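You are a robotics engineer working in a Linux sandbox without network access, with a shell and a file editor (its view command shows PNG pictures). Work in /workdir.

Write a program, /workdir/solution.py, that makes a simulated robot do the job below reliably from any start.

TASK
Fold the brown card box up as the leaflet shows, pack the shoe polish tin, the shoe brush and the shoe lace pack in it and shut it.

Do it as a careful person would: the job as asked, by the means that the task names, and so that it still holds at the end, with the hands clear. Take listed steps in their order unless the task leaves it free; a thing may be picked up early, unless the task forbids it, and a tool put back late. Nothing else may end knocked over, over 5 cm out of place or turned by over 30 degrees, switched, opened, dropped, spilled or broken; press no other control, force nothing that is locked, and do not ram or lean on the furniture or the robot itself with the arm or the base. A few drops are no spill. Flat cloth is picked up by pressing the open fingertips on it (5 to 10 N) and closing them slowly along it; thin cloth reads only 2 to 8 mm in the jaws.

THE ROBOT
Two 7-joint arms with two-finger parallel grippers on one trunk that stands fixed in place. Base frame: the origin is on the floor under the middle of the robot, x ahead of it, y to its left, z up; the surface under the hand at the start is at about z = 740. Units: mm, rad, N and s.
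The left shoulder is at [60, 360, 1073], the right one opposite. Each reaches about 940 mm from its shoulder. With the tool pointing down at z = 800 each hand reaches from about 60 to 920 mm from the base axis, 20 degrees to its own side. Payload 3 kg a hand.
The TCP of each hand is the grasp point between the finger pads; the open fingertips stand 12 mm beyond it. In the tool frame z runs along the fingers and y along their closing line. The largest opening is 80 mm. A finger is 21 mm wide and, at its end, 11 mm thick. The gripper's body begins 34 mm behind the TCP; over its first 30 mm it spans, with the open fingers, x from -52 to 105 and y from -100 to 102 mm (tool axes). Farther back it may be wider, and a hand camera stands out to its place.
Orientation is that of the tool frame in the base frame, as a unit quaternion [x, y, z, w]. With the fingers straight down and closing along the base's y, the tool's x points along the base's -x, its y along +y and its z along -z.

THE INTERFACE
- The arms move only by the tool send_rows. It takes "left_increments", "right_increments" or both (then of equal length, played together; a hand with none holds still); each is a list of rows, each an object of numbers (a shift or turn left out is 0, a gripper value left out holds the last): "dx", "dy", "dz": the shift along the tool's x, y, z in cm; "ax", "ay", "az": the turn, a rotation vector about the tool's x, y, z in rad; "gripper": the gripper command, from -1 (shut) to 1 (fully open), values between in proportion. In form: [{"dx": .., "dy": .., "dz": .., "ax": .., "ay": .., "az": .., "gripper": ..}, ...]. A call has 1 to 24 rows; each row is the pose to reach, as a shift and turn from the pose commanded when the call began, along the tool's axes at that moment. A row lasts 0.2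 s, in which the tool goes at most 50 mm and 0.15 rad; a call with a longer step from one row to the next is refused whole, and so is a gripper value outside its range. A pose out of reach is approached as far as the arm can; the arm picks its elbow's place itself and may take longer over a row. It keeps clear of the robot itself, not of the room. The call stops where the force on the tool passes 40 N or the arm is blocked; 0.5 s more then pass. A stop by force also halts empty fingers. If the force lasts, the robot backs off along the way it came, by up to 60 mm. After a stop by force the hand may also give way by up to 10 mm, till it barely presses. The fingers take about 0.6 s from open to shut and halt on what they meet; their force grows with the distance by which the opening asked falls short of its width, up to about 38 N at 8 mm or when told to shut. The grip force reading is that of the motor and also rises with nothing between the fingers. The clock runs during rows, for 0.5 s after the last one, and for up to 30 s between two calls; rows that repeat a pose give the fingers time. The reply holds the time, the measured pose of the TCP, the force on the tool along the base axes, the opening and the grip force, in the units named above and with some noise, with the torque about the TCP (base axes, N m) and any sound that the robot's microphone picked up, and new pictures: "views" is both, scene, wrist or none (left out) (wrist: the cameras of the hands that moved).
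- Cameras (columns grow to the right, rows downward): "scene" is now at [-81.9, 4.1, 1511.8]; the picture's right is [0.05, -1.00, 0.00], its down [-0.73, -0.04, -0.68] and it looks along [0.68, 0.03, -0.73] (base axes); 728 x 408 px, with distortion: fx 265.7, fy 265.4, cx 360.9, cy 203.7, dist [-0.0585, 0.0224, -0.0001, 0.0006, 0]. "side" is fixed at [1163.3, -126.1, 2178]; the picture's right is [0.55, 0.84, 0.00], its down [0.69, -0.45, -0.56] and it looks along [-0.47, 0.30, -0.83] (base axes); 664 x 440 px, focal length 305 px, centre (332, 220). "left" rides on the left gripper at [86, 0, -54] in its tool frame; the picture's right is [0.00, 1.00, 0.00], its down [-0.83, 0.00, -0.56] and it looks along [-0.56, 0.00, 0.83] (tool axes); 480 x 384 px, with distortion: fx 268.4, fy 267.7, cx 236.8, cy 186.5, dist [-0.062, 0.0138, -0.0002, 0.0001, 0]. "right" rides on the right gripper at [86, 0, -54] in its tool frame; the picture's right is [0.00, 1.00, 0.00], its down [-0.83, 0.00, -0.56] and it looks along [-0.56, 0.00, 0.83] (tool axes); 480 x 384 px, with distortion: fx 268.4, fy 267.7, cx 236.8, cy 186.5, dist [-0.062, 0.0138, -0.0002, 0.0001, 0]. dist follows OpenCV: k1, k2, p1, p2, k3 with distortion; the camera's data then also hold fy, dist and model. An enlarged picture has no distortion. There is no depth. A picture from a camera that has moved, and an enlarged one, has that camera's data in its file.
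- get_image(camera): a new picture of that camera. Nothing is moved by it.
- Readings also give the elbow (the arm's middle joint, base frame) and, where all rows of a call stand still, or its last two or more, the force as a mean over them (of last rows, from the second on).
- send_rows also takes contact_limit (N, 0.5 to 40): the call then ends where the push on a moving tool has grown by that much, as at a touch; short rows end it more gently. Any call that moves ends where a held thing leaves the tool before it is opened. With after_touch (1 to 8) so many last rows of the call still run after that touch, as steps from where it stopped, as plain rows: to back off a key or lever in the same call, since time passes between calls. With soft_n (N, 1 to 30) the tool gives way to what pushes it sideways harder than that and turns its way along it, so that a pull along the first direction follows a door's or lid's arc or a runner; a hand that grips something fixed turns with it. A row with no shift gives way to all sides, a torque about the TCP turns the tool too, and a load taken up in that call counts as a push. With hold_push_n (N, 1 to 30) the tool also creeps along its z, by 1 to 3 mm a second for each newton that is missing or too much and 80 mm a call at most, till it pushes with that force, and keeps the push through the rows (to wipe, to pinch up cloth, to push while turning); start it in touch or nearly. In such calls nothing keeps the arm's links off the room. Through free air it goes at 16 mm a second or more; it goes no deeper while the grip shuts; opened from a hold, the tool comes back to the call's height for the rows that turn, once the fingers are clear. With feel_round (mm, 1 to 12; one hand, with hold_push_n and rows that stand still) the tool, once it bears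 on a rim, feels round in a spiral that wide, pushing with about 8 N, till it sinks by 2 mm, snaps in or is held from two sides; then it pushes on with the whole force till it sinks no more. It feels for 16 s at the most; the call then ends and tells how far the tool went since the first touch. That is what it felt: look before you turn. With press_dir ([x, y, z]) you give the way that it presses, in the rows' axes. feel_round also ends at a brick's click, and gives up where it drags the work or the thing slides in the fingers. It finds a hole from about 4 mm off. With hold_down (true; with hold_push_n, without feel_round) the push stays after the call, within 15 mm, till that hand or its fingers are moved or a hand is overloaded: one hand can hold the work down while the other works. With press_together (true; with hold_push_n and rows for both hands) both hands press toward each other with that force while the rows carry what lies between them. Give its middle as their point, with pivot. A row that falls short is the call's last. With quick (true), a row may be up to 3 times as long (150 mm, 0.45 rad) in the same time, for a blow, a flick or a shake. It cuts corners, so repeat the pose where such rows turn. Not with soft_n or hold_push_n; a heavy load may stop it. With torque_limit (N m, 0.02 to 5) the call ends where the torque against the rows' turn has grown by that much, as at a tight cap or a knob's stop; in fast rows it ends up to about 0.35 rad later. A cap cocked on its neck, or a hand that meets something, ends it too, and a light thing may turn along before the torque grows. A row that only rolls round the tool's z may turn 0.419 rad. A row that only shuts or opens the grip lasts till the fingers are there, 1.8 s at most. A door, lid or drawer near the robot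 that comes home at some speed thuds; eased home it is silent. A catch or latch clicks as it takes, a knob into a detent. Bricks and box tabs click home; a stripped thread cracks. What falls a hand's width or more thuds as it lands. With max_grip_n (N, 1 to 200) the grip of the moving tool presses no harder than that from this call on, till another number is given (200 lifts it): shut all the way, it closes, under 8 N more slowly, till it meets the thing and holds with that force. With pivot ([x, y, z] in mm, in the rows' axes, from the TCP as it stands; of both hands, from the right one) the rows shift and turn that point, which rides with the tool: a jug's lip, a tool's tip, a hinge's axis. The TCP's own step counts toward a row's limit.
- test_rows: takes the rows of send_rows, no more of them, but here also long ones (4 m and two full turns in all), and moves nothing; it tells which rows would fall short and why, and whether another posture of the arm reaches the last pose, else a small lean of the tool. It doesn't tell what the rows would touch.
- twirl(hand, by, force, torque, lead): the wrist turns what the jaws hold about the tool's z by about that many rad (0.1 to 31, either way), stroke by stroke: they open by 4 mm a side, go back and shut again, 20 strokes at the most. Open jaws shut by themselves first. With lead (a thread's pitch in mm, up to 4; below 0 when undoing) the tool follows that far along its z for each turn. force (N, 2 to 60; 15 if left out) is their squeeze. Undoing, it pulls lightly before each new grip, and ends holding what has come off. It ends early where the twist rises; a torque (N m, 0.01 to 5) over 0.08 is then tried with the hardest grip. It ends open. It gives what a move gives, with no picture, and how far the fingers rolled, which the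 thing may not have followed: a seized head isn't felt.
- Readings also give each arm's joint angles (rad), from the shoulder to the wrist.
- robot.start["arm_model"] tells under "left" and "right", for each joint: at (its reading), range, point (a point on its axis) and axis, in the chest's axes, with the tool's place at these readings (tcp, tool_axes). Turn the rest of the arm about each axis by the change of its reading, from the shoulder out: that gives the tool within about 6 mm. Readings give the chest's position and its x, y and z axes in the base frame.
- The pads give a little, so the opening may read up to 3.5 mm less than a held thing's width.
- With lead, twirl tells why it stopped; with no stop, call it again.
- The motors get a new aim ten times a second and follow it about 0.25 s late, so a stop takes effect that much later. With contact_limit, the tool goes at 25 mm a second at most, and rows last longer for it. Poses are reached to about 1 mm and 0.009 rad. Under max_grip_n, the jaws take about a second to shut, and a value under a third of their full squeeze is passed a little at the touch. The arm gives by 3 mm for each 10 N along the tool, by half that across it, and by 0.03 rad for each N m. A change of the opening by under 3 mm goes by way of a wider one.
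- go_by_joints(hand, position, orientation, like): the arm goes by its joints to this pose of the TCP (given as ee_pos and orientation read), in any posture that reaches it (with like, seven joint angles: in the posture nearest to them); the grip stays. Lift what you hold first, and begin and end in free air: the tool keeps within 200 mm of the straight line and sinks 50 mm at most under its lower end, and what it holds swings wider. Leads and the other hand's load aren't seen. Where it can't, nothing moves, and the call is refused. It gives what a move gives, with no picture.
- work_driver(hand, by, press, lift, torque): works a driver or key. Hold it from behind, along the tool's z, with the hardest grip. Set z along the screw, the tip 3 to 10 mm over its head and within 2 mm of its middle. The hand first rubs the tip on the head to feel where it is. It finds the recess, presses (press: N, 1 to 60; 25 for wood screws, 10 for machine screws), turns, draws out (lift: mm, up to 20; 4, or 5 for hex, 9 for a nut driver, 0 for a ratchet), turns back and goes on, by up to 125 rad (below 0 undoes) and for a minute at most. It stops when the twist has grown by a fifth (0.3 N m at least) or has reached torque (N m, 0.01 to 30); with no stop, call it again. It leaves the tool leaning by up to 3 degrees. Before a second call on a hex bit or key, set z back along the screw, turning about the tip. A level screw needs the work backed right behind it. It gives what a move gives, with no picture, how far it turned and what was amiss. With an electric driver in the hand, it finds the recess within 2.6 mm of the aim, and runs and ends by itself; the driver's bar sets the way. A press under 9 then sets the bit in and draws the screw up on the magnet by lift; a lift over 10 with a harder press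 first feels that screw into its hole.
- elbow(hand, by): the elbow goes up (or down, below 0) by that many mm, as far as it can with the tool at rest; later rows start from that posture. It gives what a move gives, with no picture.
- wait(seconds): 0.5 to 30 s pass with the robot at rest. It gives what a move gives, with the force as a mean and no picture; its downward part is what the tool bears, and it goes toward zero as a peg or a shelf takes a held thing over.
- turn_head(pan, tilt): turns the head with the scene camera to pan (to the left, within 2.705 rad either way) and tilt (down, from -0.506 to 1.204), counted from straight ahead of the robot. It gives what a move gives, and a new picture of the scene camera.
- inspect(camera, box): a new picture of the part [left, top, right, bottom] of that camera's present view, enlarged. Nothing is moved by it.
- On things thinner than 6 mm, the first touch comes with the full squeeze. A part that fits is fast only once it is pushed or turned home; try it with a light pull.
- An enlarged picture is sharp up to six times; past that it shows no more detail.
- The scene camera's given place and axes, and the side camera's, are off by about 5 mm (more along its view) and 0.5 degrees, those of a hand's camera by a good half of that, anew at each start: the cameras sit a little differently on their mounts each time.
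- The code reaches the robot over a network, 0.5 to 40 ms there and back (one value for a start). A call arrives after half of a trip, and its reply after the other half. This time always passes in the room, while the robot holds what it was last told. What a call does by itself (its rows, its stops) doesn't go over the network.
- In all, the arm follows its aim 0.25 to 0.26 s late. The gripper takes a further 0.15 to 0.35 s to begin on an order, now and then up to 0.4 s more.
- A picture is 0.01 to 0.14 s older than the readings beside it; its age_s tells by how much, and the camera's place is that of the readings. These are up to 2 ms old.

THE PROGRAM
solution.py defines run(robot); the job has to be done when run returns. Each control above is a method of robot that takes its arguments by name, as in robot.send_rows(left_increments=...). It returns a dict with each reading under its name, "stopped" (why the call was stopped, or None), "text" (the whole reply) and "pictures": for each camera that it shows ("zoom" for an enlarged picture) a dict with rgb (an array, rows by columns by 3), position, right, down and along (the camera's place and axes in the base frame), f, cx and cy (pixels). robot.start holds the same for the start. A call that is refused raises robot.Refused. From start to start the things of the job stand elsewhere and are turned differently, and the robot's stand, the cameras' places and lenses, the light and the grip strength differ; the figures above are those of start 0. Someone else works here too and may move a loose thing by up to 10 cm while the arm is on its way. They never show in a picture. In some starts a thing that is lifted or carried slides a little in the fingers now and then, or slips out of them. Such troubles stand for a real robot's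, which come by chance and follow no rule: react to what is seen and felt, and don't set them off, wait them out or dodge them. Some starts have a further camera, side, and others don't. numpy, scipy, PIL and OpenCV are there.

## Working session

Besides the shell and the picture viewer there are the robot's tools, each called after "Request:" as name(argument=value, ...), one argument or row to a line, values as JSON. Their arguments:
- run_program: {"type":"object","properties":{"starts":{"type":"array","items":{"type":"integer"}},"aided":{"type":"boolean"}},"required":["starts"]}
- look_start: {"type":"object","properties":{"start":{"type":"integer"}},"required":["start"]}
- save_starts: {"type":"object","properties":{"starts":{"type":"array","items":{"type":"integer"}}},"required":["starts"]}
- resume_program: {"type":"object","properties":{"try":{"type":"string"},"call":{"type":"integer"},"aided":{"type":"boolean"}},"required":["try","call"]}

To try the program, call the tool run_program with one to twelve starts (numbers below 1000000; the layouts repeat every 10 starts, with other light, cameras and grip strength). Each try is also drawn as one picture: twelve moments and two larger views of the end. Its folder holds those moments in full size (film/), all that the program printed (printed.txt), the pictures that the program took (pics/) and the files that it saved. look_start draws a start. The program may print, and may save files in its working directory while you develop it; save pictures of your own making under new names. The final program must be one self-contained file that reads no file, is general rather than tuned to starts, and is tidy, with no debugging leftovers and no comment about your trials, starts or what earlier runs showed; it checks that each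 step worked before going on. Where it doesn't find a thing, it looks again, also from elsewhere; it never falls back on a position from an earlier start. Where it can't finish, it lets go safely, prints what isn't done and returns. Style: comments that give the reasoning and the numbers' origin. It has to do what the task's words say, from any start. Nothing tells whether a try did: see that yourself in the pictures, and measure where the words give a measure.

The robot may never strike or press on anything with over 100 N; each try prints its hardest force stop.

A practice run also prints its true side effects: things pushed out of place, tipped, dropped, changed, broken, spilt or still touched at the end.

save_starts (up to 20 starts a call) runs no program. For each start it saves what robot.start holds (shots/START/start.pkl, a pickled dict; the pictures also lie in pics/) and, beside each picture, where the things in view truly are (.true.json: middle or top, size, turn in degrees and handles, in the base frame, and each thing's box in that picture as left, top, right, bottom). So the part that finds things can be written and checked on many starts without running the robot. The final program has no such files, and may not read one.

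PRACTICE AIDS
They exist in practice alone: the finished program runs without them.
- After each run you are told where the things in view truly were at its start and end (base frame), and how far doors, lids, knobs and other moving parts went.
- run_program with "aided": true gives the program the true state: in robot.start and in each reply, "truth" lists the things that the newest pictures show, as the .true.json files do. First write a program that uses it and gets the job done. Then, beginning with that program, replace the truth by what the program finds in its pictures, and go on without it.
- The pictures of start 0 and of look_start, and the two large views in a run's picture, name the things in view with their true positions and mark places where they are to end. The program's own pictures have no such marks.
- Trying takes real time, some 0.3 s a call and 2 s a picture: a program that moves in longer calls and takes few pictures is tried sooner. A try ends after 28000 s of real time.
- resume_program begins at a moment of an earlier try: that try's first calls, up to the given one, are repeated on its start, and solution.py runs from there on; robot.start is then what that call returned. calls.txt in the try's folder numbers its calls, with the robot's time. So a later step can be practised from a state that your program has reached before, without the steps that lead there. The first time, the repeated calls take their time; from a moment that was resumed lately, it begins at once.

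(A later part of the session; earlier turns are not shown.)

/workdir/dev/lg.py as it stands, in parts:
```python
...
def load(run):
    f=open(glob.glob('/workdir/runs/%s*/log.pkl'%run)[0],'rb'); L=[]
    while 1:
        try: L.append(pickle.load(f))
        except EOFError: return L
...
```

Request:
run_program(
  starts=[0,2,4,5,7],
  aided=true,
)

```text
start 0: the program ran to its end; ended at 606 s after 255 calls; force stops 0; side effects: none; picture: runs/052_start0/film.png
truly, at the start (base frame, mm): brown card box middle [659.0, 35.0, 741.0], turned -127.0 degrees; shoe polish tin middle [605.0, 292.0, 749.0], turned -121.0 degrees; brown card box inside top [662.0, 33.0, 742.0], turned -127.0 degrees; shoe brush middle [641.0, -268.0, 751.0], turned -54.0 degrees; shoe lace pack middle [736.0, -251.0, 749.0], turned -92.0 degrees; brown card box left front ear middle [660.0, 158.0, 741.0], turned to -0.0 degrees (shut 90.0, open 0.0); brown card box front wall middle [600.0, 80.0, 741.0], turned to 0.0 degrees (shut 90.0, open 0.0); brown card box left outer wall middle [723.0, 121.0, 741.0], turned to -0.0 degrees (shut 90.0, open 0.0); brown card box left wall top middle [740.0, 144.0, 741.0], turned to -0.0 degrees (shut 90.0, open 0.0); brown card box left inner wall middle [757.0, 166.0, 741.0], turned to -0.0 degrees (shut 90.0, open 0.0); brown card box right front ear middle [541.0, -1.0, 741.0], turned to -0.0 degrees (shut 90.0, open 0.0); brown card box right inner wall middle [561.0, -95.0, 741.0], turned to -0.0 degrees (shut 90.0, open 0.0); brown card box right wall top middle [578.0, -73.0, 741.0], turned to -0.0 degrees (shut 90.0, open 0.0); brown card box left back ear middle [777.0, 71.0, 741.0], turned to 0.0 degrees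 (shut 90.0, open 0.0); brown card box right outer wall middle [595.0, -50.0, 741.0], turned to -0.0 degrees (shut 90.0, open 0.0); brown card box back wall middle [719.0, -10.0, 741.0], turned to -0.0 degrees (shut 90.0, open 0.0)
truly, at the end (base frame, mm): brown card box middle [597.0, 31.0, 741.0], turned -90.0 degrees; shoe polish tin middle [598.0, 28.0, 751.0], turned -121.0 degrees; brown card box inside top [601.0, 31.0, 742.0], turned -90.0 degrees; shoe brush middle [602.0, 80.0, 753.0], turned -179.0 degrees; shoe lace pack middle [597.0, -16.0, 751.0], turned 177.0 degrees; brown card box left wall top middle [597.0, 110.0, 793.0], turned to 88.9 degrees (shut 90.0, open 0.0); brown card box right wall top middle [598.0, -48.0, 793.0], turned to 85.8 degrees (shut 90.0, open 0.0); brown card box left front ear middle [567.0, 110.0, 767.0], turned to 89.4 degrees (shut 90.0, open 0.0); brown card box right front ear middle [568.0, -48.0, 767.0], turned to 89.4 degrees (shut 90.0, open 0.0); brown card box left lid wing middle [598.0, 104.0, 772.0], turned to 88.8 degrees (shut 90.0, open 0.0); brown card box right lid wing middle [599.0, -42.0, 772.0], turned to 89.1 degrees (shut 90.0, open 0.0); brown card box left outer wall middle [597.0, 112.0, 767.0], turned to 89.4 degrees (shut 90.0, open 0.0); brown card box right outer wall middle [598.0, -50.0, 767.0], turned to 89.5 degrees (shut 90.0, open 0.0); brown card box right inner wall middle [598.0, -45.0, 768.0], turned to 93.3 degrees (shut 90.0, open 0.0); brown card box left inner wall middle [597.0, 107.0, 768.0], turned to 90.3 degrees (shut 90.0, open 0.0); brown card box left back ear middle [625.0, 110.0, 766.0], turned to 89.4 degrees (shut 90.0, open 0.0)
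truly, parts that move: brown card box left front ear turns from 90 (shut) to 0 (open) degrees: -0 at the start, -1.8 to 156.1 on the way, 89.4 at the end; brown card box front wall turns from 90 (shut) to 0 (open) degrees: 0 at the start, 0 to 138.2 on the way, 85.4 at the end; brown card box left outer wall turns from 90 (shut) to 0 (open) degrees: -0 at the start, -2.7 to 90.8 on the way, 89.4 at the end; brown card box left wall top turns from 90 (shut) to 0 (open) degrees: -0 at the start, -0.4 to 91.2 on the way, 88.9 at the end; brown card box left inner wall turns from 90 (shut) to 0 (open) degrees: -0 at the start, -0 to 108.8 on the way, 90.3 at the end; brown card box right front ear turns from 90 (shut) to 0 (open) degrees: -0 at the start, -1.8 to 156.4 on the way, 89.4 at the end; brown card box right inner wall turns from 90 (shut) to 0 (open) degrees: -0 at the start, -0 to 115.4 on the way, 93.3 at the end; brown card box right wall top turns from 90 (shut) to 0 (open) degrees: -0 at the start, -0.4 to 87.9 on the way, 85.8 at the end

start 2: the program ran to its end; ended at 580 s after 249 calls; force stops 0; side effects: none; picture: runs/052_start2/film.png
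truly, at the start (base frame, mm): brown card box middle [638.0, 65.0, 741.0], turned -61.0 degrees; shoe polish tin middle [667.0, 319.0, 749.0], turned -68.0 degrees; brown card box inside top [642.0, 67.0, 742.0], turned -61.0 degrees; shoe brush middle [610.0, -318.0, 751.0], turned -91.0 degrees; shoe lace pack middle [732.0, -312.0, 749.0], turned -77.0 degrees; brown card box left inner wall middle [558.0, 207.0, 741.0], turned to -0.0 degrees (shut 90.0, open 0.0); brown card box left wall top middle [572.0, 183.0, 741.0], turned to -0.0 degrees (shut 90.0, open 0.0); brown card box left back ear middle [653.0, 187.0, 741.0], turned to 0.0 degrees (shut 90.0, open 0.0); brown card box left outer wall middle [586.0, 158.0, 741.0], turned to -0.0 degrees (shut 90.0, open 0.0); brown card box left lid wing middle [723.0, 218.0, 741.0], turned to 0.0 degrees (shut 90.0, open 0.0); brown card box left front ear middle [526.0, 116.0, 741.0], turned to -0.0 degrees (shut 90.0, open 0.0); brown card box back wall middle [703.0, 102.0, 741.0], turned to -0.0 degrees (shut 90.0, open 0.0); brown card box lid middle [767.0, 138.0, 741.0], turned to -0.0 degrees (shut 90.0, open 0.0); brown card box front wall middle [574.0, 29.0, 741.0], turned to 0.0 degrees (shut 90.0, open 0.0); brown card box tuck flap middle [828.0, 172.0, 741.0], turned to -0.0 degrees (shut 90.0, open 0.0); brown card box right front ear middle [623.0, -57.0, 741.0], turned to -0.0 degrees (shut 90.0, open 0.0)
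truly, at the end (base frame, mm): brown card box middle [593.0, 8.0, 741.0], turned -88.0 degrees; shoe polish tin middle [592.0, 7.0, 751.0], turned -68.0 degrees; brown card box inside top [597.0, 9.0, 742.0], turned -88.0 degrees; shoe brush middle [592.0, 58.0, 753.0], turned -175.0 degrees; shoe lace pack middle [592.0, -39.0, 751.0], turned -180.0 degrees; brown card box left wall top middle [590.0, 87.0, 793.0], turned to 90.3 degrees (shut 90.0, open 0.0); brown card box right wall top middle [595.0, -70.0, 793.0], turned to 87.4 degrees (shut 90.0, open 0.0); brown card box left front ear middle [561.0, 86.0, 767.0], turned to 89.4 degrees (shut 90.0, open 0.0); brown card box right front ear middle [566.0, -71.0, 767.0], turned to 89.4 degrees (shut 90.0, open 0.0); brown card box left lid wing middle [591.0, 81.0, 772.0], turned to 88.8 degrees (shut 90.0, open 0.0); brown card box right lid wing middle [595.0, -64.0, 772.0], turned to 89.4 degrees (shut 90.0, open 0.0); brown card box left outer wall middle [590.0, 89.0, 767.0], turned to 89.5 degrees (shut 90.0, open 0.0); brown card box left inner wall middle [590.0, 84.0, 768.0], turned to 88.9 degrees (shut 90.0, open 0.0); brown card box right outer wall middle [595.0, -73.0, 767.0], turned to 89.5 degrees (shut 90.0, open 0.0); brown card box right inner wall middle [595.0, -67.0, 768.0], turned to 91.7 degrees (shut 90.0, open 0.0); brown card box left back ear middle [618.0, 88.0, 765.0], turned to 89.4 degrees (shut 90.0, open 0.0)
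truly, parts that move: brown card box left inner wall turns from 90 (shut) to 0 (open) degrees: -0 at the start, -0 to 108.3 on the way, 88.9 at the end; brown card box left wall top turns from 90 (shut) to 0 (open) degrees: -0 at the start, -0.4 to 92.5 on the way, 90.3 at the end; brown card box left back ear turns from 90 (shut) to 0 (open) degrees: 0 at the start, -3.9 to 151.7 on the way, 89.4 at the end; brown card box left outer wall turns from 90 (shut) to 0 (open) degrees: -0 at the start, -2 to 90.8 on the way, 89.5 at the end; brown card box left lid wing turns from 90 (shut) to 0 (open) degrees: 0 at the start, -2.1 to 164 on the way, 88.8 at the end; brown card box left front ear turns from 90 (shut) to 0 (open) degrees: -0 at the start, -3.9 to 158.5 on the way, 89.4 at the end; brown card box back wall turns from 90 (shut) to 0 (open) degrees: -0 at the start, -0 to 90.6 on the way, 90.5 at the end; brown card box lid turns from 90 (shut) to 0 (open) degrees: -0 at the start, -2 to 92 on the way, 92 at the end

start 4: the program ran to its end; ended at 569 s after 248 calls; force stops 0; side effects: none; picture: runs/052_start4/film.png
truly, at the start (base frame, mm): brown card box middle [645.0, 62.0, 741.0], turned -66.0 degrees; shoe polish tin middle [640.0, 306.0, 749.0], turned -111.0 degrees; brown card box inside top [649.0, 63.0, 742.0], turned -66.0 degrees; shoe brush middle [627.0, -278.0, 751.0], turned -88.0 degrees; shoe lace pack middle [725.0, -288.0, 749.0], turned -90.0 degrees; brown card box left inner wall middle [580.0, 211.0, 741.0], turned to -0.0 degrees (shut 90.0, open 0.0); brown card box left wall top middle [591.0, 186.0, 741.0], turned to -0.0 degrees (shut 90.0, open 0.0); brown card box left front ear middle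 [538.0, 123.0, 741.0], turned to -0.0 degrees (shut 90.0, open 0.0); brown card box left outer wall middle [602.0, 160.0, 741.0], turned to -0.0 degrees (shut 90.0, open 0.0); brown card box right front ear middle [618.0, -58.0, 741.0], turned to -0.0 degrees (shut 90.0, open 0.0); brown card box left back ear middle [672.0, 182.0, 741.0], turned to 0.0 degrees (shut 90.0, open 0.0); brown card box right inner wall middle [710.0, -88.0, 741.0], turned to -0.0 degrees (shut 90.0, open 0.0); brown card box right wall top middle [699.0, -62.0, 741.0], turned to -0.0 degrees (shut 90.0, open 0.0); brown card box front wall middle [577.0, 32.0, 741.0], turned to 0.0 degrees (shut 90.0, open 0.0); brown card box right outer wall middle [688.0, -36.0, 741.0], turned to -0.0 degrees (shut 90.0, open 0.0); brown card box left lid wing middle [745.0, 205.0, 741.0], turned to 0.0 degrees (shut 90.0, open 0.0)
truly, at the end (base frame, mm): brown card box middle [598.0, 16.0, 741.0], turned -87.0 degrees; shoe polish tin middle [597.0, 13.0, 751.0], turned -111.0 degrees; brown card box inside top [602.0, 16.0, 742.0], turned -87.0 degrees; shoe brush middle [599.0, 65.0, 753.0], turned -178.0 degrees; shoe lace pack middle [601.0, -27.0, 751.0], turned -177.0 degrees; brown card box left wall top middle [594.0, 94.0, 793.0], turned to 90.4 degrees (shut 90.0, open 0.0); brown card box right wall top middle [602.0, -63.0, 793.0], turned to 87.6 degrees (shut 90.0, open 0.0); brown card box left front ear middle [564.0, 93.0, 767.0], turned to 89.4 degrees (shut 90.0, open 0.0); brown card box right front ear middle [572.0, -64.0, 767.0], turned to 89.4 degrees (shut 90.0, open 0.0); brown card box left lid wing middle [596.0, 89.0, 772.0], turned to 88.9 degrees (shut 90.0, open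 0.0); brown card box left outer wall middle [594.0, 97.0, 767.0], turned to 89.4 degrees (shut 90.0, open 0.0); brown card box left inner wall middle [594.0, 91.0, 768.0], turned to 88.8 degrees (shut 90.0, open 0.0); brown card box right lid wing middle [603.0, -57.0, 772.0], turned to 88.9 degrees (shut 90.0, open 0.0); brown card box right outer wall middle [602.0, -65.0, 767.0], turned to 89.4 degrees (shut 90.0, open 0.0); brown card box right inner wall middle [602.0, -60.0, 768.0], turned to 91.6 degrees (shut 90.0, open 0.0); brown card box left back ear middle [622.0, 96.0, 766.0], turned to 89.4 degrees (shut 90.0, open 0.0)
truly, parts that move: brown card box left inner wall turns from 90 (shut) to 0 (open) degrees: -0 at the start, -0 to 98.7 on the way, 88.8 at the end; brown card box left wall top turns from 90 (shut) to 0 (open) degrees: -0 at the start, -0.4 to 92.3 on the way, 90.4 at the end; brown card box left front ear turns from 90 (shut) to 0 (open) degrees: -0 at the start, -3.6 to 157.1 on the way, 89.4 at the end; brown card box left outer wall turns from 90 (shut) to 0 (open) degrees: -0 at the start, -2 to 90.7 on the way, 89.4 at the end; brown card box right front ear turns from 90 (shut) to 0 (open) degrees: -0 at the start, -3.6 to 156.4 on the way, 89.4 at the end; brown card box left back ear turns from 90 (shut) to 0 (open) degrees: 0 at the start, -4.2 to 152.4 on the way, 89.4 at the end; brown card box right inner wall turns from 90 (shut) to 0 (open) degrees: -0 at the start, -0 to 107.4 on the way, 91.6 at the end; brown card box right wall top turns from 90 (shut) to 0 (open) degrees: -0 at the start, -0.2 to 88 on the way, 87.6 at the end

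start 5: the program ran to its end; ended at 568 s after 247 calls; force stops 0; side effects: none; picture: runs/052_start5/film.png
truly, at the start (base frame, mm): brown card box middle [631.0, -54.0, 741.0], turned -103.0 degrees; shoe polish tin middle [666.0, 297.0, 749.0], turned -101.0 degrees; brown card box inside top [635.0, -55.0, 742.0], turned -103.0 degrees; shoe brush middle [619.0, -309.0, 751.0], turned -75.0 degrees; shoe lace pack middle [727.0, -329.0, 749.0], turned -82.0 degrees; brown card box right front ear middle [537.0, -134.0, 741.0], turned to -0.0 degrees (shut 90.0, open 0.0); brown card box right inner wall middle [594.0, -212.0, 741.0], turned to -0.0 degrees (shut 90.0, open 0.0); brown card box right wall top middle [600.0, -185.0, 741.0], turned to -0.0 degrees (shut 90.0, open 0.0); brown card box right outer wall middle [606.0, -158.0, 741.0], turned to -0.0 degrees (shut 90.0, open 0.0); brown card box left front ear middle [583.0, 59.0, 741.0], turned to -0.0 degrees (shut 90.0, open 0.0); brown card box right back ear middle [679.0, -167.0, 741.0], turned to 0.0 degrees (shut 90.0, open 0.0); brown card box front wall middle [559.0, -37.0, 741.0], turned to 0.0 degrees (shut 90.0, open 0.0); brown card box left inner wall middle [668.0, 105.0, 741.0], turned to -0.0 degrees (shut 90.0, open 0.0); brown card box left wall top middle [662.0, 78.0, 741.0], turned to -0.0 degrees (shut 90.0, open 0.0); brown card box left outer wall middle [655.0, 50.0, 741.0], turned to -0.0 degrees (shut 90.0, open 0.0); brown card box back wall middle [703.0, -71.0, 741.0], turned to -0.0 degrees (shut 90.0, open 0.0)
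truly, at the end (base frame, mm): brown card box middle [600.0, 1.0, 741.0], turned -88.0 degrees; shoe polish tin middle [599.0, -2.0, 751.0], turned -102.0 degrees; brown card box inside top [604.0, 1.0, 742.0], turned -88.0 degrees; shoe brush middle [602.0, 48.0, 753.0], turned -178.0 degrees; shoe lace pack middle [598.0, -47.0, 751.0], turned -179.0 degrees; brown card box left wall top middle [597.0, 79.0, 793.0], turned to 89.7 degrees (shut 90.0, open 0.0); brown card box right wall top middle [603.0, -78.0, 793.0], turned to 86.9 degrees (shut 90.0, open 0.0); brown card box left front ear middle [568.0, 78.0, 767.0], turned to 89.4 degrees (shut 90.0, open 0.0); brown card box right front ear middle [573.0, -79.0, 767.0], turned to 89.4 degrees (shut 90.0, open 0.0); brown card box left lid wing middle [598.0, 73.0, 772.0], turned to 89.4 degrees (shut 90.0, open 0.0); brown card box left outer wall middle [597.0, 82.0, 767.0], turned to 89.5 degrees (shut 90.0, open 0.0); brown card box left inner wall middle [597.0, 76.0, 768.0], turned to 89.5 degrees (shut 90.0, open 0.0); brown card box right lid wing middle [603.0, -72.0, 772.0], turned to 88.8 degrees (shut 90.0, open 0.0); brown card box right outer wall middle [603.0, -80.0, 767.0], turned to 89.5 degrees (shut 90.0, open 0.0); brown card box right inner wall middle [603.0, -75.0, 768.0], turned to 92.3 degrees (shut 90.0, open 0.0); brown card box left back ear middle [625.0, 80.0, 765.0], turned to 89.4 degrees (shut 90.0, open 0.0)
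truly, parts that move: brown card box right front ear turns from 90 (shut) to 0 (open) degrees: -0 at the start, -2.9 to 155.3 on the way, 89.4 at the end; brown card box right inner wall turns from 90 (shut) to 0 (open) degrees: -0 at the start, -0 to 108.8 on the way, 92.3 at the end; brown card box right wall top turns from 90 (shut) to 0 (open) degrees: -0 at the start, -0.3 to 88.4 on the way, 86.9 at the end; brown card box right outer wall turns from 90 (shut) to 0 (open) degrees: -0 at the start, -2.6 to 91.2 on the way, 89.5 at the end; brown card box left front ear turns from 90 (shut) to 0 (open) degrees: -0 at the start, -2.9 to 154.1 on the way, 89.4 at the end; brown card box right back ear turns from 90 (shut) to 0 (open) degrees: 0 at the start, -1.1 to 158.2 on the way, 89.4 at the end; brown card box front wall turns from 90 (shut) to 0 (open) degrees: 0 at the start, 0 to 138.9 on the way, 85.7 at the end; brown card box left inner wall turns from 90 (shut) to 0 (open) degrees: -0 at the start, -0 to 100.2 on the way, 89.5 at the end

start 7: the program ran to its end; ended at 544 s after 239 calls; force stops 0; side effects: care box lid is still touched; care box flap is still touched; picture: runs/052_start7/film.png
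truly, at the start (base frame, mm): brown card box middle [633.0, -49.0, 741.0], turned -105.0 degrees; shoe polish tin middle [669.0, 330.0, 749.0], turned -91.0 degrees; brown card box inside top [637.0, -50.0, 742.0], turned -105.0 degrees; shoe brush middle [623.0, -312.0, 751.0], turned -101.0 degrees; shoe lace pack middle [736.0, -328.0, 749.0], turned -91.0 degrees; brown card box right inner wall middle [592.0, -206.0, 741.0], turned to -0.0 degrees (shut 90.0, open 0.0); brown card box right wall top middle [599.0, -180.0, 741.0], turned to -0.0 degrees (shut 90.0, open 0.0); brown card box right outer wall middle [606.0, -152.0, 741.0], turned to -0.0 degrees (shut 90.0, open 0.0); brown card box right front ear middle [538.0, -126.0, 741.0], turned to -0.0 degrees (shut 90.0, open 0.0); brown card box right back ear middle [679.0, -163.0, 741.0], turned to 0.0 degrees (shut 90.0, open 0.0); brown card box left inner wall middle [674.0, 109.0, 741.0], turned to -0.0 degrees (shut 90.0, open 0.0); brown card box left wall top middle [667.0, 82.0, 741.0], turned to -0.0 degrees (shut 90.0, open 0.0); brown card box left front ear middle [588.0, 66.0, 741.0], turned to -0.0 degrees (shut 90.0, open 0.0); brown card box left outer wall middle [660.0, 55.0, 741.0], turned to -0.0 degrees (shut 90.0, open 0.0); brown card box right lid wing middle [754.0, -175.0, 741.0], turned to 0.0 degrees (shut 90.0, open 0.0); brown card box front wall middle [561.0, -30.0, 741.0], turned to 0.0 degrees (shut 90.0, open 0.0)
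truly, at the end (base frame, mm): brown card box middle [596.0, 22.0, 741.0], turned -91.0 degrees; shoe polish tin middle [607.0, 21.0, 751.0], turned -87.0 degrees; brown card box inside top [600.0, 22.0, 742.0], turned -91.0 degrees; shoe brush middle [601.0, 74.0, 753.0], turned 180.0 degrees; shoe lace pack middle [602.0, -25.0, 751.0], turned -177.0 degrees; brown card box tuck flap middle [548.0, 23.0, 816.0], turned to 61.6 degrees (shut 90.0, open 0.0); brown card box lid middle [609.0, 22.0, 811.0], turned to 75.4 degrees (shut 90.0, open 0.0); brown card box front wall middle [544.0, 23.0, 766.0], turned to 81.1 degrees (shut 90.0, open 0.0); brown card box right lid wing middle [599.0, -51.0, 794.0], turned to 89.1 degrees (shut 90.0, open 0.0); brown card box right wall top middle [594.0, -57.0, 793.0], turned to 80.8 degrees (shut 90.0, open 0.0); brown card box right front ear middle [563.0, -56.0, 768.0], turned to 89.7 degrees (shut 90.0, open 0.0); brown card box right inner wall middle [595.0, -54.0, 768.0], turned to 98.3 degrees (shut 90.0, open 0.0); brown card box right outer wall middle [594.0, -59.0, 767.0], turned to 89.4 degrees (shut 90.0, open 0.0); brown card box left lid wing middle [602.0, 95.0, 794.0], turned to 88.2 degrees (shut 90.0, open 0.0); brown card box back wall middle [648.0, 21.0, 767.0], turned to 81.2 degrees (shut 90.0, open 0.0); brown card box left wall top middle [598.0, 101.0, 793.0], turned to 81.1 degrees (shut 90.0, open 0.0)
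truly, parts that move: brown card box right inner wall turns from 90 (shut) to 0 (open) degrees: -0 at the start, -0 to 107.8 on the way, 98.3 at the end; brown card box right wall top turns from 90 (shut) to 0 (open) degrees: -0 at the start, -0.3 to 87.8 on the way, 80.8 at the end; brown card box right outer wall turns from 90 (shut) to 0 (open) degrees: -0 at the start, -2.1 to 91.2 on the way, 89.4 at the end; brown card box right front ear turns from 90 (shut) to 0 (open) degrees: -0 at the start, -1.6 to 156.4 on the way, 89.7 at the end; brown card box right back ear turns from 90 (shut) to 0 (open) degrees: 0 at the start, -1.1 to 155.2 on the way, 89.4 at the end; brown card box left inner wall turns from 90 (shut) to 0 (open) degrees: -0 at the start, -0 to 108.7 on the way, 90.2 at the end; brown card box left wall top turns from 90 (shut) to 0 (open) degrees: -0 at the start, -0.3 to 91.1 on the way, 81.1 at the end; brown card box left front ear turns from 90 (shut) to 0 (open) degrees: -0 at the start, -1.6 to 157.2 on the way, 89.4 at the end
FAIL 239 stopped in row 3 (left hand): the held thing left the tool; the commanded pose is now the measured one
```

```bash
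cd /workdir; for s in 0 2 4 5 7; do echo == $s; grep -v spot runs/052_start$s/dev.txt | cut -c1-200 | sed "s/\['look:6', //; s/box \[[^]]*\] //" | grep -v '^  File\|^    ' ; done
```

```text
== 0
[3] t14 ['drag:7', 'fold_and_pack:2'] 0.2s y-36.8 q0.99 err [0.1 0.5] -0.0
[9] t27 ['drag:7', 'fold_and_pack:2'] 0.2s y-22.2 q0.99 err [0.1 0.4] -0.1
[15] t39 ['drag:7', 'fold_and_pack:2'] 0.2s y-8.0 q0.98 err [-0.5 -0.4] 0.1
[21] t49 ['drag:7', 'fold_and_pack:2'] 0.2s y-0.6 q0.98 err [ 0.5 -0.1] -0.4
[32] t76 'achieve:7'] 0.4s y-0.4 q0.97 err [ 0.4 -0.1] -0.2 bW=21(22)
[41] t97 'achieve:7'] 0.5s y0.0 q0.96 err [ 0.3 -0.6] -0.2 fW=79(80) bW=21(22)
[63] t155 'achieve:7'] 2.1s y0.0 q0.99 err [0.3 0.2] 0.0 fW=79(?) bW=82(?)
[86] t211 'achieve:7'] 2.7s y0.3 q0.99 err [0.  0.7] 0.1 fW=71(?) bW=69(?) RfE=86(89) RbE=82(80)
[109] t268 'achieve:7'] 2.5s y0.0 q0.96 err [-0.1  0.5] 0.0 fW=71(?) bW=67(?) LfE=89(88) LbE=83(82) RfE=86(89) RbE=82(80)
   NOTE 138 ['roll_in:29', 'fold_side:2'] None ['heard: click']
[141] t338 'fold_side:7'] 0.7s y-0.0 q0.85 err [0.1 0.5] -0.0 fW=86(86) bW=84(83) LfE=89(88) LbE=83(82) RfE=89(89) RbE=89(?) RoW=89(?) RWt=90(?) RiW=90(93)
   NOTE 165 ['roll_in:23', 'fold_side:2'] None ['heard: click']
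[170] t401 'fold_side:7'] 1.5s y-0.1 q0.89 err [1.  0.3] -0.1 fW=86(?) bW=84(?) LfE=89(89) LbE=89(?) LoW=90(89) LWt=90(89) LiW=90(90) RfE=89(89) RbE=89(?) RoW=89(89) RWt=9
   NOTE 193 ['put_in:11', 'pack:11'] stopped in row 12 (right hand): the force on the tool changed by as much as was asked; the commanded pose now lies on the row's line, as far along as the tool got 
   NOTE 212 ['put_in:11', 'pack:11'] stopped in row 9 (left hand): the force on the tool changed by as much as was asked; the commanded pose now lies on the row's line, as far along as the tool got []
[216] t498 'fold_and_pack:12'] 1.1s y0.5 q0.90 err [ 0.9 -0.1] 0.3 fW=86(?) bW=84(?) LfE=89(89) LbE=89(?) LoW=90(89) LWt=90(89) LiW=90(90) RfE=89(89) RbE=89(?) RoW=89(89) 
[228] t531 'shut:7'] 2.0s y0.6 q0.90 err [0.4 0.8] -0.2 fW=86(?) bW=85(?) LfE=89(89) LbE=89(?) LoW=90(89) LWt=90(89) LiW=90(90) LLidw=76(87) RfE=89(89) RbE=89(?) RoW=89(89
[229] t537 'shut:7'] 3.1s y0.6 q0.89 err [0.3 0.6] -0.3 fW=86(?) bW=85(?) LfE=89(89) LbE=89(89) LoW=90(89) LWt=90(89) LiW=90(90) LLidw=84(87) RfE=89(89) RbE=89(?) RoW=89(8
[255] t606 'shut:14'] 0.9s y0.2 q0.93 err [0.7 0.3] 0.1 fW=86(?) bW=90(?) Lid=93(?) tuck=88(?) LfE=89(89) LbE=89(89) LoW=90(89) LWt=90(89) LiW=90(90) LLidw=84(89) RfE=89(8
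== 2
[3] t15 ['drag:7', 'fold_and_pack:2'] 0.3s y29.4 q0.98 err [-0.4 -0.3] 0.0
[10] t28 ['drag:7', 'fold_and_pack:2'] 0.2s y13.2 q0.98 err [-0.7  0.1] 0.1
[16] t39 ['drag:7', 'fold_and_pack:2'] 0.2s y0.3 q0.98 err [-1.  -0.3] 0.2
[27] t67 'achieve:7'] 0.4s y0.4 q0.97 err [-0.3 -0.6] 0.0 bW=23(24)
[37] t90 'achieve:7'] 0.7s y1.5 q0.97 err [-0.3 -0.2] -0.2 fW=80(81) bW=23(24)
[59] t147 'achieve:7'] 2.4s y1.3 q0.98 err [-0.3 -1.1] 0.3 fW=80(?) bW=82(?)
[82] t202 'achieve:7'] 2.9s y1.5 q0.98 err [-0.7 -1. ] -0.2 fW=71(?) bW=67(?) RfE=86(89) RbE=89(86)
[105] t260 'achieve:7'] 2.4s y1.5 q0.98 err [-0.1 -0.6] 0.3 fW=71(?) bW=68(?) LfE=92(91) LbE=87(86) RfE=86(89) RbE=89(86)
   NOTE 133 ['roll_in:29', 'fold_side:2'] None ['heard: click']
[136] t330 'fold_side:7'] 1.3s y1.5 q0.87 err [-0.5  0.2] -0.5 fW=86(86) bW=84(83) LfE=92(91) LbE=87(86) RfE=89(89) RbE=89(?) RoW=89(?) RWt=90(?) RiW=90(92)
   NOTE 160 ['roll_in:23', 'fold_side:2'] None ['heard: click']
[165] t388 'fold_side:7'] 2.1s y1.6 q0.87 err [-0.6  0.1] -0.3 fW=86(?) bW=84(?) LfE=89(89) LbE=89(?) LoW=90(89) LWt=90(90) LiW=90(89) RfE=89(89) RbE=89(?) RoW=89(89) RWt=
   NOTE 208 ['put_in:11', 'pack:11'] stopped in row 9 (left hand): the force on the tool changed by as much as was asked; the commanded pose now lies on the row's line, as far along as the tool got []
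[212] t486 'fold_and_pack:12'] 1.0s y2.0 q0.91 err [-0.8 -0.5] 0.1 fW=86(?) bW=84(?) LfE=89(89) LbE=89(?) LoW=90(89) LWt=90(90) LiW=90(89) RfE=89(89) RbE=89(?) RoW=89(89) 
[224] t518 'shut:7'] 2.4s y2.0 q0.90 err [-0.3 -0.1] -0.0 fW=86(?) bW=85(?) LfE=89(89) LbE=89(?) LoW=90(89) LWt=90(90) LiW=90(89) LLidw=84(86) RfE=89(89) RbE=89(?) RoW=89(
[249] t580 'shut:14'] 1.1s y1.8 q0.95 err [-0.6  0.2] -0.1 fW=86(?) bW=90(?) Lid=94(?) tuck=88(?) LfE=89(89) LbE=89(89) LoW=90(90) LWt=90(90) LiW=90(89) LLidw=84(89) RfE=8
== 4
[3] t14 ['drag:7', 'fold_and_pack:2'] 0.3s y23.5 q0.99 err [-0.2 -0.5] -0.2
[10] t28 ['drag:7', 'fold_and_pack:2'] 0.2s y11.4 q0.99 err [-0.4 -0. ] -0.5
[16] t39 ['drag:7', 'fold_and_pack:2'] 0.2s y1.0 q0.99 err [-0.4 -0.1] -0.0
[27] t65 'achieve:7'] 0.3s y1.1 q0.98 err [ 0.9 -0.5] 0.1 bW=23(24)
[38] t87 'achieve:7'] 0.6s y3.2 q0.97 err [ 0.4 -1. ] -0.1 fW=80(81) bW=23(24)
[60] t145 'achieve:7'] 2.4s y3.2 q0.98 err [ 0.6 -0.2] 0.2 fW=80(?) bW=82(?)
[83] t201 'achieve:7'] 4.2s y3.4 q0.97 err [-0.3 -0.1] 0.1 fW=71(?) bW=66(?) RfE=86(89) RbE=87(86)
[106] t259 'achieve:7'] 2.6s y3.1 q0.97 err [0.2 0.3] -0.1 fW=71(?) bW=68(?) LfE=90(89) LbE=85(84) RfE=86(89) RbE=87(85)
   NOTE 133 ['roll_in:29', 'fold_side:2'] None ['heard: click']
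[136] t324 'fold_side:7'] 0.9s y3.2 q0.86 err [0.6 0.7] 0.2 fW=86(86) bW=84(83) LfE=90(89) LbE=85(84) RfE=89(89) RbE=89(?) RoW=89(?) RWt=90(?) RiW=90(91)
   NOTE 160 ['roll_in:23', 'fold_side:2'] None ['heard: click']
[165] t380 'fold_side:7'] 1.6s y3.0 q0.88 err [ 0.3 -0.3] -0.1 fW=86(?) bW=84(?) LfE=89(89) LbE=89(?) LoW=90(89) LWt=90(90) LiW=90(89) RfE=89(89) RbE=89(?) RoW=89(89) RWt=
   NOTE 173 ['put_in:10', 'pack:11'] stopped in row 2 (right hand): the held thing left the tool; the commanded pose is now the measured one []
   NOTE 174 ['put_in:11', 'pack:11'] stopped in row 12 (right hand): the force on the tool changed by as much as was asked; the commanded pose now lies on the row's line, as far along as the tool got 
[211] t477 'fold_and_pack:12'] 0.8s y3.2 q0.90 err [0.5 0.2] -0.1 fW=86(?) bW=84(?) LfE=89(89) LbE=89(?) LoW=90(89) LWt=90(90) LiW=90(89) RfE=89(89) RbE=89(?) RoW=89(89) R
[223] t508 'shut:7'] 2.0s y3.0 q0.89 err [0.8 0.1] -0.1 fW=86(?) bW=85(?) LfE=89(89) LbE=89(?) LoW=90(89) LWt=90(90) LiW=90(89) LLidw=86(89) RfE=89(89) RbE=89(?) RoW=89(89
[248] t569 'shut:14'] 1.0s y2.9 q0.94 err [ 0.2 -0.3] 0.0 fW=86(?) bW=90(?) Lid=94(?) tuck=88(?) LfE=89(89) LbE=89(89) LoW=90(89) LWt=90(90) LiW=90(89) LLidw=86(89) RfE=89
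== 5
[3] t15 ['drag:7', 'fold_and_pack:2'] 0.2s y-13.2 q0.99 err [0.5 0.6] -0.1
[10] t28 ['drag:7', 'fold_and_pack:2'] 0.2s y-2.8 q0.97 err [1.  0.4] 0.1
[16] t37 ['drag:7', 'fold_and_pack:2'] 0.2s y0.2 q0.98 err [0.7 0.1] 0.2
[27] t63 'achieve:7'] 0.4s y0.3 q0.98 err [ 1.4 -0.3] 0.1 bW=23(23)
[37] t84 'achieve:7'] 0.5s y2.1 q0.97 err [ 1.3 -0.1] 0.1 fW=80(81) bW=23(23)
[59] t142 'achieve:7'] 2.4s y2.2 q0.98 err [ 0.8 -0. ] 0.2 fW=80(?) bW=83(?)
[82] t199 'achieve:7'] 3.8s y2.3 q0.97 err [0.8 0.9] 0.2 fW=70(?) bW=69(?) RfE=86(88) RbE=84(83)
[105] t257 'achieve:7'] 2.8s y2.1 q0.98 err [0.8 0.6] 0.1 fW=71(?) bW=67(?) LfE=89(88) LbE=88(86) RfE=86(88) RbE=84(83)
   NOTE 132 ['roll_in:29', 'fold_side:2'] None ['heard: click']
[135] t322 'fold_side:7'] 0.7s y2.2 q0.87 err [1.1 0.6] 0.2 fW=86(86) bW=85(83) LfE=89(88) LbE=88(86) RfE=89(89) RbE=89(?) RoW=89(?) RWt=90(?) RiW=90(92)
   NOTE 159 ['roll_in:23', 'fold_side:2'] None ['heard: click']
[164] t379 'fold_side:7'] 1.7s y2.1 q0.90 err [1.4 0.3] 0.1 fW=86(?) bW=84(?) LfE=89(89) LbE=89(?) LoW=90(89) LWt=90(90) LiW=90(89) RfE=89(89) RbE=89(?) RoW=89(89) RWt=90(
[210] t475 'fold_and_pack:12'] 1.0s y2.1 q0.92 err [1.3 0.5] 0.0 fW=86(?) bW=84(?) LfE=89(89) LbE=89(?) LoW=90(89) LWt=90(90) LiW=90(89) RfE=89(89) RbE=89(?) RoW=89(89) RW
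[222] t507 'shut:7'] 1.8s y2.2 q0.92 err [1.6 0.2] 0.1 fW=86(?) bW=84(?) LfE=89(89) LbE=89(?) LoW=90(89) LWt=90(90) LiW=90(89) LLidw=87(90) RfE=89(89) RbE=89(?) RoW=89(89)
[247] t568 'shut:14'] 1.2s y2.2 q0.95 err [ 0.7 -0.1] 0.1 fW=86(?) bW=90(?) Lid=94(?) tuck=88(?) LfE=89(89) LbE=89(89) LoW=90(90) LWt=90(90) LiW=90(90) LLidw=87(89) RfE=89
== 7
[3] t14 ['drag:7', 'fold_and_pack:2'] 0.2s y-14.6 q0.99 err [-0.5  0.5] 0.0
[10] t28 ['drag:7', 'fold_and_pack:2'] 0.2s y-2.8 q0.98 err [-0.6  0.3] 0.2
[16] t37 ['drag:7', 'fold_and_pack:2'] 0.2s y0.0 q0.99 err [-0.1 -0.4] 0.0
[27] t62 'achieve:7'] 0.4s y-0.0 q0.98 err [ 0.1 -0.1] -0.0 bW=24(24)
[36] t84 'achieve:7'] 0.6s y1.2 q0.97 err [-0.3 -0.4] 0.0 fW=78(80) bW=24(24)
[58] t141 'achieve:7'] 2.2s y1.3 q0.98 err [-0.1  0.3] 0.3 fW=78(?) bW=83(?)
[81] t196 'achieve:7'] 3.1s y1.6 q0.97 err [-0.7  0. ] 0.4 fW=71(?) bW=69(?) RfE=87(89) RbE=86(84)
[104] t252 'achieve:7'] 2.4s y1.4 q0.97 err [-0.5  0.4] 0.2 fW=71(?) bW=68(?) LfE=90(89) LbE=88(86) RfE=87(89) RbE=86(84)
   NOTE 130 ['roll_in:29', 'fold_side:2'] None ['heard: click']
[133] t313 'fold_side:7'] 1.3s y1.3 q0.86 err [-0.1  0.4] 0.3 fW=86(86) bW=84(83) LfE=90(89) LbE=88(86) RfE=89(89) RbE=89(?) RoW=89(?) RWt=90(?) RiW=90(92)
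   NOTE 157 ['roll_in:23', 'fold_side:2'] None ['heard: click']
[162] t370 'fold_side:7'] 1.6s y1.2 q0.90 err [0.6 0.8] 0.2 fW=86(?) bW=84(?) LfE=89(89) LbE=89(?) LoW=90(89) LWt=90(89) LiW=90(90) RfE=89(89) RbE=89(?) RoW=89(89) RWt=90(
   NOTE 185 ['put_in:11', 'pack:11'] stopped in row 12 (right hand): the force on the tool changed by as much as was asked; the commanded pose now lies on the row's line, as far along as the tool got 
[208] t465 'fold_and_pack:12'] 0.9s y1.2 q0.90 err [0.5 0.4] 0.2 fW=86(?) bW=84(?) LfE=89(89) LbE=89(?) LoW=90(89) LWt=90(89) LiW=90(90) RfE=89(89) RbE=89(?) RoW=89(89) RW
[220] t497 'shut:7'] 2.6s y1.2 q0.90 err [-0.1  0.3] 0.2 fW=86(?) bW=85(?) LfE=89(89) LbE=89(?) LoW=90(89) LWt=90(89) LiW=90(90) LLidw=85(88) RfE=89(89) RbE=89(?) RoW=89(8
   NOTE 239 ['close_lid:16', 'shut:13'] stopped in row 3 (left hand): the held thing left the tool; the commanded pose is now the measured one []
Traceback (most recent call last):
<run_path>.Stopped: stopped in row 3 (left hand): the held thing left the tool; the commanded pose is now the measured one
```

View /workdir/runs/052_start7/film.png

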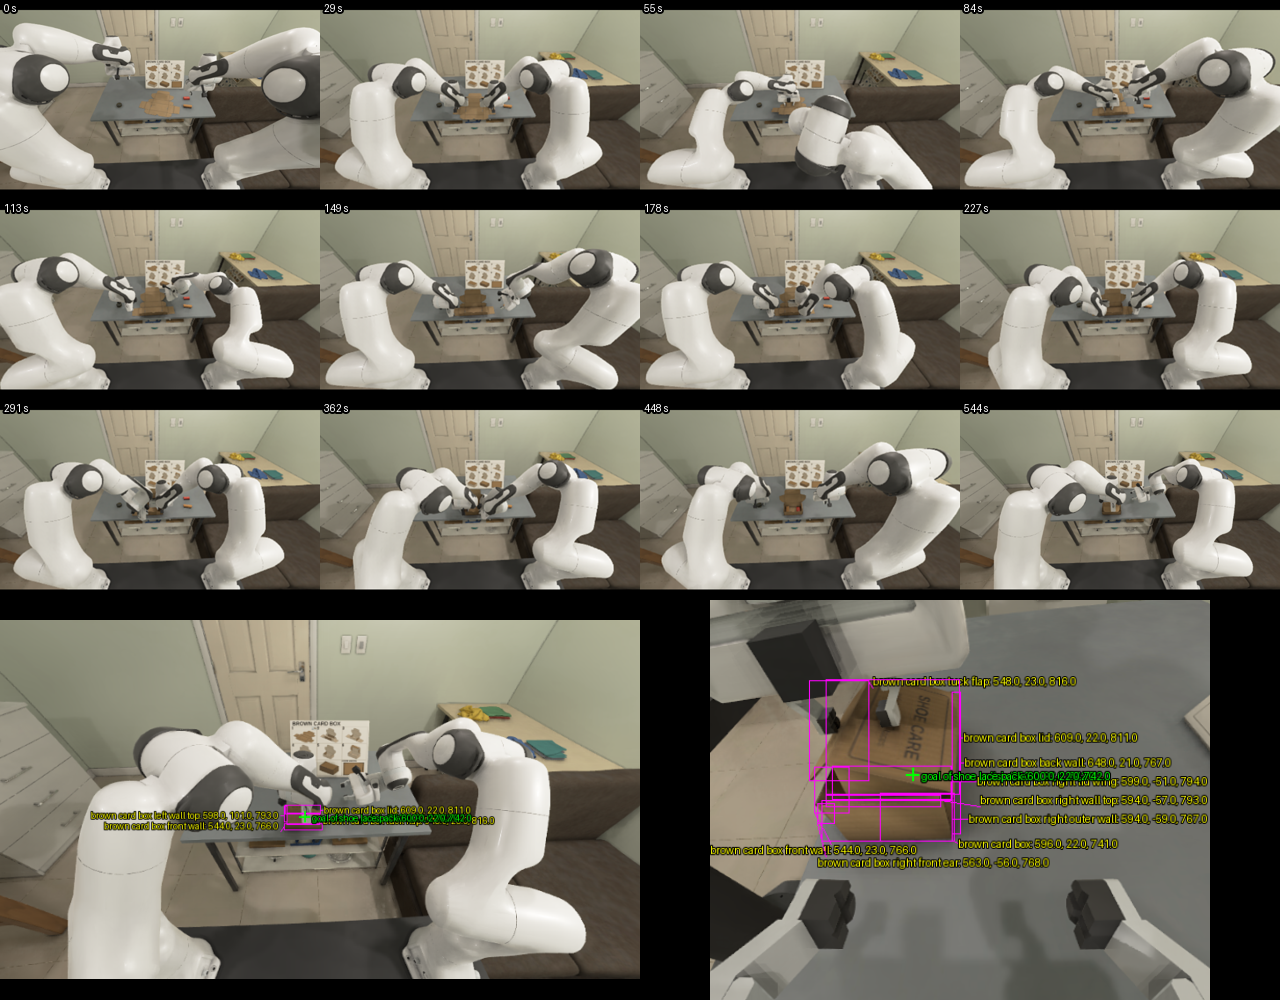

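```bash
cd /workdir; python3 dev/lg.py 052_start7 221 239 fW,bW,Lid,tuck,LWt,RWt,LLidw,RLidw; echo; python3 dev/lg.py 052_start5 233 247 fW,bW,Lid,tuck,LWt,RWt,LLidw,RLidw; python3 - <<'E'
import sys; sys.path.insert(0,'/workdir/dev'); import lg
L=lg.load('052_start7')
for n,name,c,kw,r in L[-8:]:
    print(n,c[0],r['left_finger_gap'],r['left_finger_force'],r['left_contact_force'],r['time_s'], len(kw.get('left_increments',[])))
for s in (0,2,4,5):
  L=lg.load('052_start%d'%s)
  print(s,[(c[0],r['left_finger_gap'],r['left_finger_force']) for n,name,c,kw,r in L if c[0].startswith('close_lid') or c[0].startswith('fold_tuck')])
E
```

```text
221 shut:8 L-15,177,201 g50 R67,-187,115 g80 | box591,9 y1 Lid=0 tuck=0 LWt=89 RWt=87 LLidw=88 RLidw=1
222 shut:8 L70,0,209 g50 R122,-165,110 g80 | box591,9 y1 bW=83 Lid=0 tuck=0 LWt=89 RWt=87 LLidw=88 RLidw=1
223 hold_tuck:1 L66,1,161 g50 | box591,9 y1 bW=83 Lid=0 tuck=0 LWt=89 RWt=87 LLidw=88 RLidw=1
224 hold_tuck:2 L66,1,161 g1 | box591,9 y1 bW=83 Lid=1 tuck=-0 LWt=89 RWt=87 LLidw=88 RLidw=1
225 fold_wing:2 R119,-102,108 g80 | box591,9 y1 bW=83 Lid=1 tuck=0 LWt=89 RWt=87 LLidw=88 RLidw=1
226 fold_wing:4 R78,-54,92 g80 | box590,9 y1 bW=83 Lid=0 tuck=1 LWt=89 RWt=87 LLidw=88 RLidw=137
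227 fold_wing:6 R53,-53,94 F2,-1,-0 g14 | box589,9 y1 fW=86 bW=83 Lid=-0 tuck=1 RWt=87 LLidw=88 RLidw=152
228 fold_tuck:5 L60,-0,161 g1 | box587,10 y1 fW=86 bW=83 Lid=-3 tuck=41 RWt=87 LLidw=88 RLidw=155
229 fold_tuck:6 L59,-2,161 g20 | box588,12 y1 fW=86 bW=83 Lid=0 tuck=30 RWt=87 LLidw=88 RLidw=154
230 fold_tuck:8 L88,-6,204 g60 | box589,17 y0 fW=86 bW=83 Lid=0 tuck=30 RWt=87 LLidw=88 RLidw=148
231 fold_tuck:10 L61,-8,144 F-1,0,2 g60 | box590,22 y-4 t2 bW=83 Lid=0 tuck=98 LWt=89 RWt=87 LLidw=88 RLidw=141
232 fold_tuck:11 L46,-10,144 F-0,1,2 g41 | box596,24 y-4 bW=83 Lid=2 tuck=97 LWt=89 RWt=87 LLidw=88 RLidw=138
233 leave_wing:2 R50,-63,95 g80 | box595,24 y-5 bW=83 Lid=2 tuck=98 LWt=89 RWt=87 LLidw=88 RLidw=90
234 leave_wing:3 R84,-171,113 g80 | box595,24 y-5 bW=83 Lid=2 tuck=97 LWt=89 RWt=87 LLidw=88 RLidw=89
235 close_lid:12 L17,-11,128 F-0,1,2 g41 | box594,22 y-4 fW=86 bW=86 Lid=17 tuck=101 LWt=89 RWt=87 LLidw=88 RLidw=89
236 close_lid:12 L-14,-13,99 g41 | box594,21 y-3 fW=86 bW=88 Lid=45 tuck=104 LWt=89 RWt=87 LLidw=88 RLidw=89
237 close_lid:12 L-28,-14,75 F-0,0,11 g42 | box598,22 y-1 fW=86 bW=88 Lid=65 tuck=96 LWt=89 RWt=87 LLidw=88 RLidw=89
238 close_lid:14 L-28,-14,78 F5,2,28 g43 | box597,21 y-1 fW=82 bW=82 Lid=74 tuck=83 LWt=84 RWt=84 LLidw=88 RLidw=89
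239 close_lid:16 L-25,-13,80 g42 | box596,22 y-1 fW=81 bW=81 Lid=75 tuck=62 LWt=81 RWt=81 LLidw=88 RLidw=89 STOP

233 fold_tuck:10 L64,-0,144 F0,-1,2 g60 | box594,0 y-2 t4 bW=83 Lid=1 tuck=99 LWt=90 RWt=87 LLidw=90 RLidw=151
234 fold_tuck:11 L50,-2,143 g42 | box598,-1 y0 bW=83 Lid=0 tuck=100 LWt=90 RWt=87 LLidw=90 RLidw=150
235 leave_wing:2 R53,-56,93 g80 | box596,1 y-1 bW=83 Lid=-0 tuck=100 LWt=90 RWt=87 LLidw=90 RLidw=89
236 leave_wing:3 R79,-165,112 g80 | box596,1 y-1 bW=83 Lid=0 tuck=99 LWt=90 RWt=87 LLidw=90 RLidw=88
237 close_lid:12 L20,-3,129 F0,1,2 g42 | box596,0 y-1 fW=86 bW=85 Lid=15 tuck=102 LWt=90 RWt=87 LLidw=90 RLidw=88
238 close_lid:12 L-10,-5,98 g41 | box595,0 y0 fW=86 bW=91 Lid=38 tuck=113 LWt=90 RWt=87 LLidw=90 RLidw=88
239 close_lid:12 L-24,-5,70 g42 | box600,1 y2 fW=86 bW=91 Lid=64 tuck=108 LWt=90 RWt=87 LLidw=89 RLidw=88
240 close_lid:14 L-31,-4,62 g41 | box600,0 y2 fW=86 bW=91 Lid=79 tuck=97 LWt=90 RWt=87 LLidw=89 RLidw=88
241 close_lid:16 L-31,-5,58 g41 | box599,1 y2 fW=86 bW=91 Lid=90 tuck=89 LWt=90 RWt=87 LLidw=89 RLidw=89
242 close_lid:18 L-31,-5,57 F0,-1,2 g41 | box600,1 y2 fW=86 bW=91 Lid=92 tuck=88 LWt=90 RWt=87 LLidw=89 RLidw=89
243 close_lid:18 L-31,-5,56 F-3,1,7 g40 | box600,1 y2 fW=86 bW=91 Lid=92 tuck=88 LWt=90 RWt=87 LLidw=89 RLidw=89
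244 close_lid:20 | box600,1 y2 fW=86 bW=91 Lid=92 tuck=88 LWt=90 RWt=87 LLidw=89 RLidw=89
245 close_lid:21 L-31,-5,93 g41 | box600,1 y2 fW=86 bW=91 Lid=92 tuck=88 LWt=90 RWt=87 LLidw=89 RLidw=89
246 close_lid:22 L-24,210,151 g0 | box600,1 y2 LWt=90 RWt=87 LLidw=89 RLidw=89
247 look:5 L-47,119,171 g0 R-48,-129,170 g0 | box600,1 y2 LWt=90 RWt=87 LLidw=89 RLidw=89
232 fold_tuck:11 40.8 0.1 [-0.3, 0.6, 1.7] 532.2 4
233 leave_wing:2 41.0 0.2 [0.3, -0.2, 1.2] 533.3 0
234 leave_wing:3 41.0 0.5 [-0.2, 0.0, 1.5] 534.8 0
235 close_lid:12 41.4 1.8 [-0.4, 0.7, 2.1] 536.8 7
236 close_lid:12 41.1 0.4 [-0.5, -0.1, 1.4] 538.9 8
237 close_lid:12 42.0 3.5 [-0.3, 0.5, 10.8] 540.6 6
238 close_lid:14 43.1 4.9 [5.4, 2.2, 28.1] 542.4 4
239 close_lid:16 41.6 0.3 [-0.2, 0.7, 0.5] 543.5 3
0 [('fold_tuck:5', 1.4, 38.3), ('fold_tuck:6', 20.2, 0.0), ('fold_tuck:8', 60.2, 0.1), ('fold_tuck:10', 60.3, 0.5), ('fold_tuck:11', 41.4, 0.3), ('close_lid:12', 41.5, 0.8), ('close_lid:12', 41.0, 1.4), ('close_lid:12', 40.6, 0.5), ('close_lid:14', 40.7, 0.1), ('close_lid:16', 40.5, 0.1), ('close_lid:18', 40.4, 0.1), ('close_lid:18', 40.2, 0.0), ('close_lid:18', 40.6, 0.1), ('close_lid:20', 40.6, 0.1), ('close_lid:21', 40.9, 0.0), ('close_lid:22', 0.0, 27.3)]
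2 [('fold_tuck:5', 1.5, 38.7), ('fold_tuck:6', 20.2, 0.1), ('fold_tuck:8', 60.1, 0.2), ('fold_tuck:10', 60.2, 0.7), ('fold_tuck:11', 41.0, 0.0), ('close_lid:12', 41.5, 0.6), ('close_lid:12', 40.9, 0.5), ('close_lid:12', 40.9, 0.8), ('close_lid:14', 40.9, 0.3), ('close_lid:16', 40.7, 0.0), ('close_lid:18', 40.7, 0.0), ('close_lid:18', 40.2, 0.1), ('close_lid:20', 40.3, 0.0), ('close_lid:21', 40.7, 0.1), ('close_lid:22', 0.0, 27.5)]
4 [('fold_tuck:5', 1.7, 21.2), ('fold_tuck:6', 19.4, 0.1), ('fold_tuck:8', 60.3, 0.1), ('fold_tuck:10', 60.2, 0.2), ('fold_tuck:11', 40.7, 0.0), ('close_lid:12', 40.9, 0.7), ('close_lid:12', 41.1, 0.8), ('close_lid:12', 41.1, 0.8), ('close_lid:14', 40.7, 0.4), ('close_lid:16', 40.4, 0.0), ('close_lid:18', 40.4, 0.0), ('close_lid:18', 40.0, 0.0), ('close_lid:20', 39.9, 0.0), ('close_lid:21', 40.6, 0.1), ('close_lid:22', 0.1, 14.7)]
5 [('fold_tuck:5', 1.4, 23.2), ('fold_tuck:6', 20.8, 0.1), ('fold_tuck:8', 60.5, 0.0), ('fold_tuck:10', 60.5, 0.2), ('fold_tuck:11', 41.6, 0.3), ('close_lid:12', 41.7, 1.0), ('close_lid:12', 41.4, 0.7), ('close_lid:12', 41.5, 1.6), ('close_lid:14', 40.8, 0.1), ('close_lid:16', 40.8, 0.1), ('close_lid:18', 40.8, 0.1), ('close_lid:18', 40.0, 0.0), ('close_lid:20', 40.1, 0.0), ('close_lid:21', 40.9, 0.1), ('close_lid:22', 0.0, 16.1)]
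```

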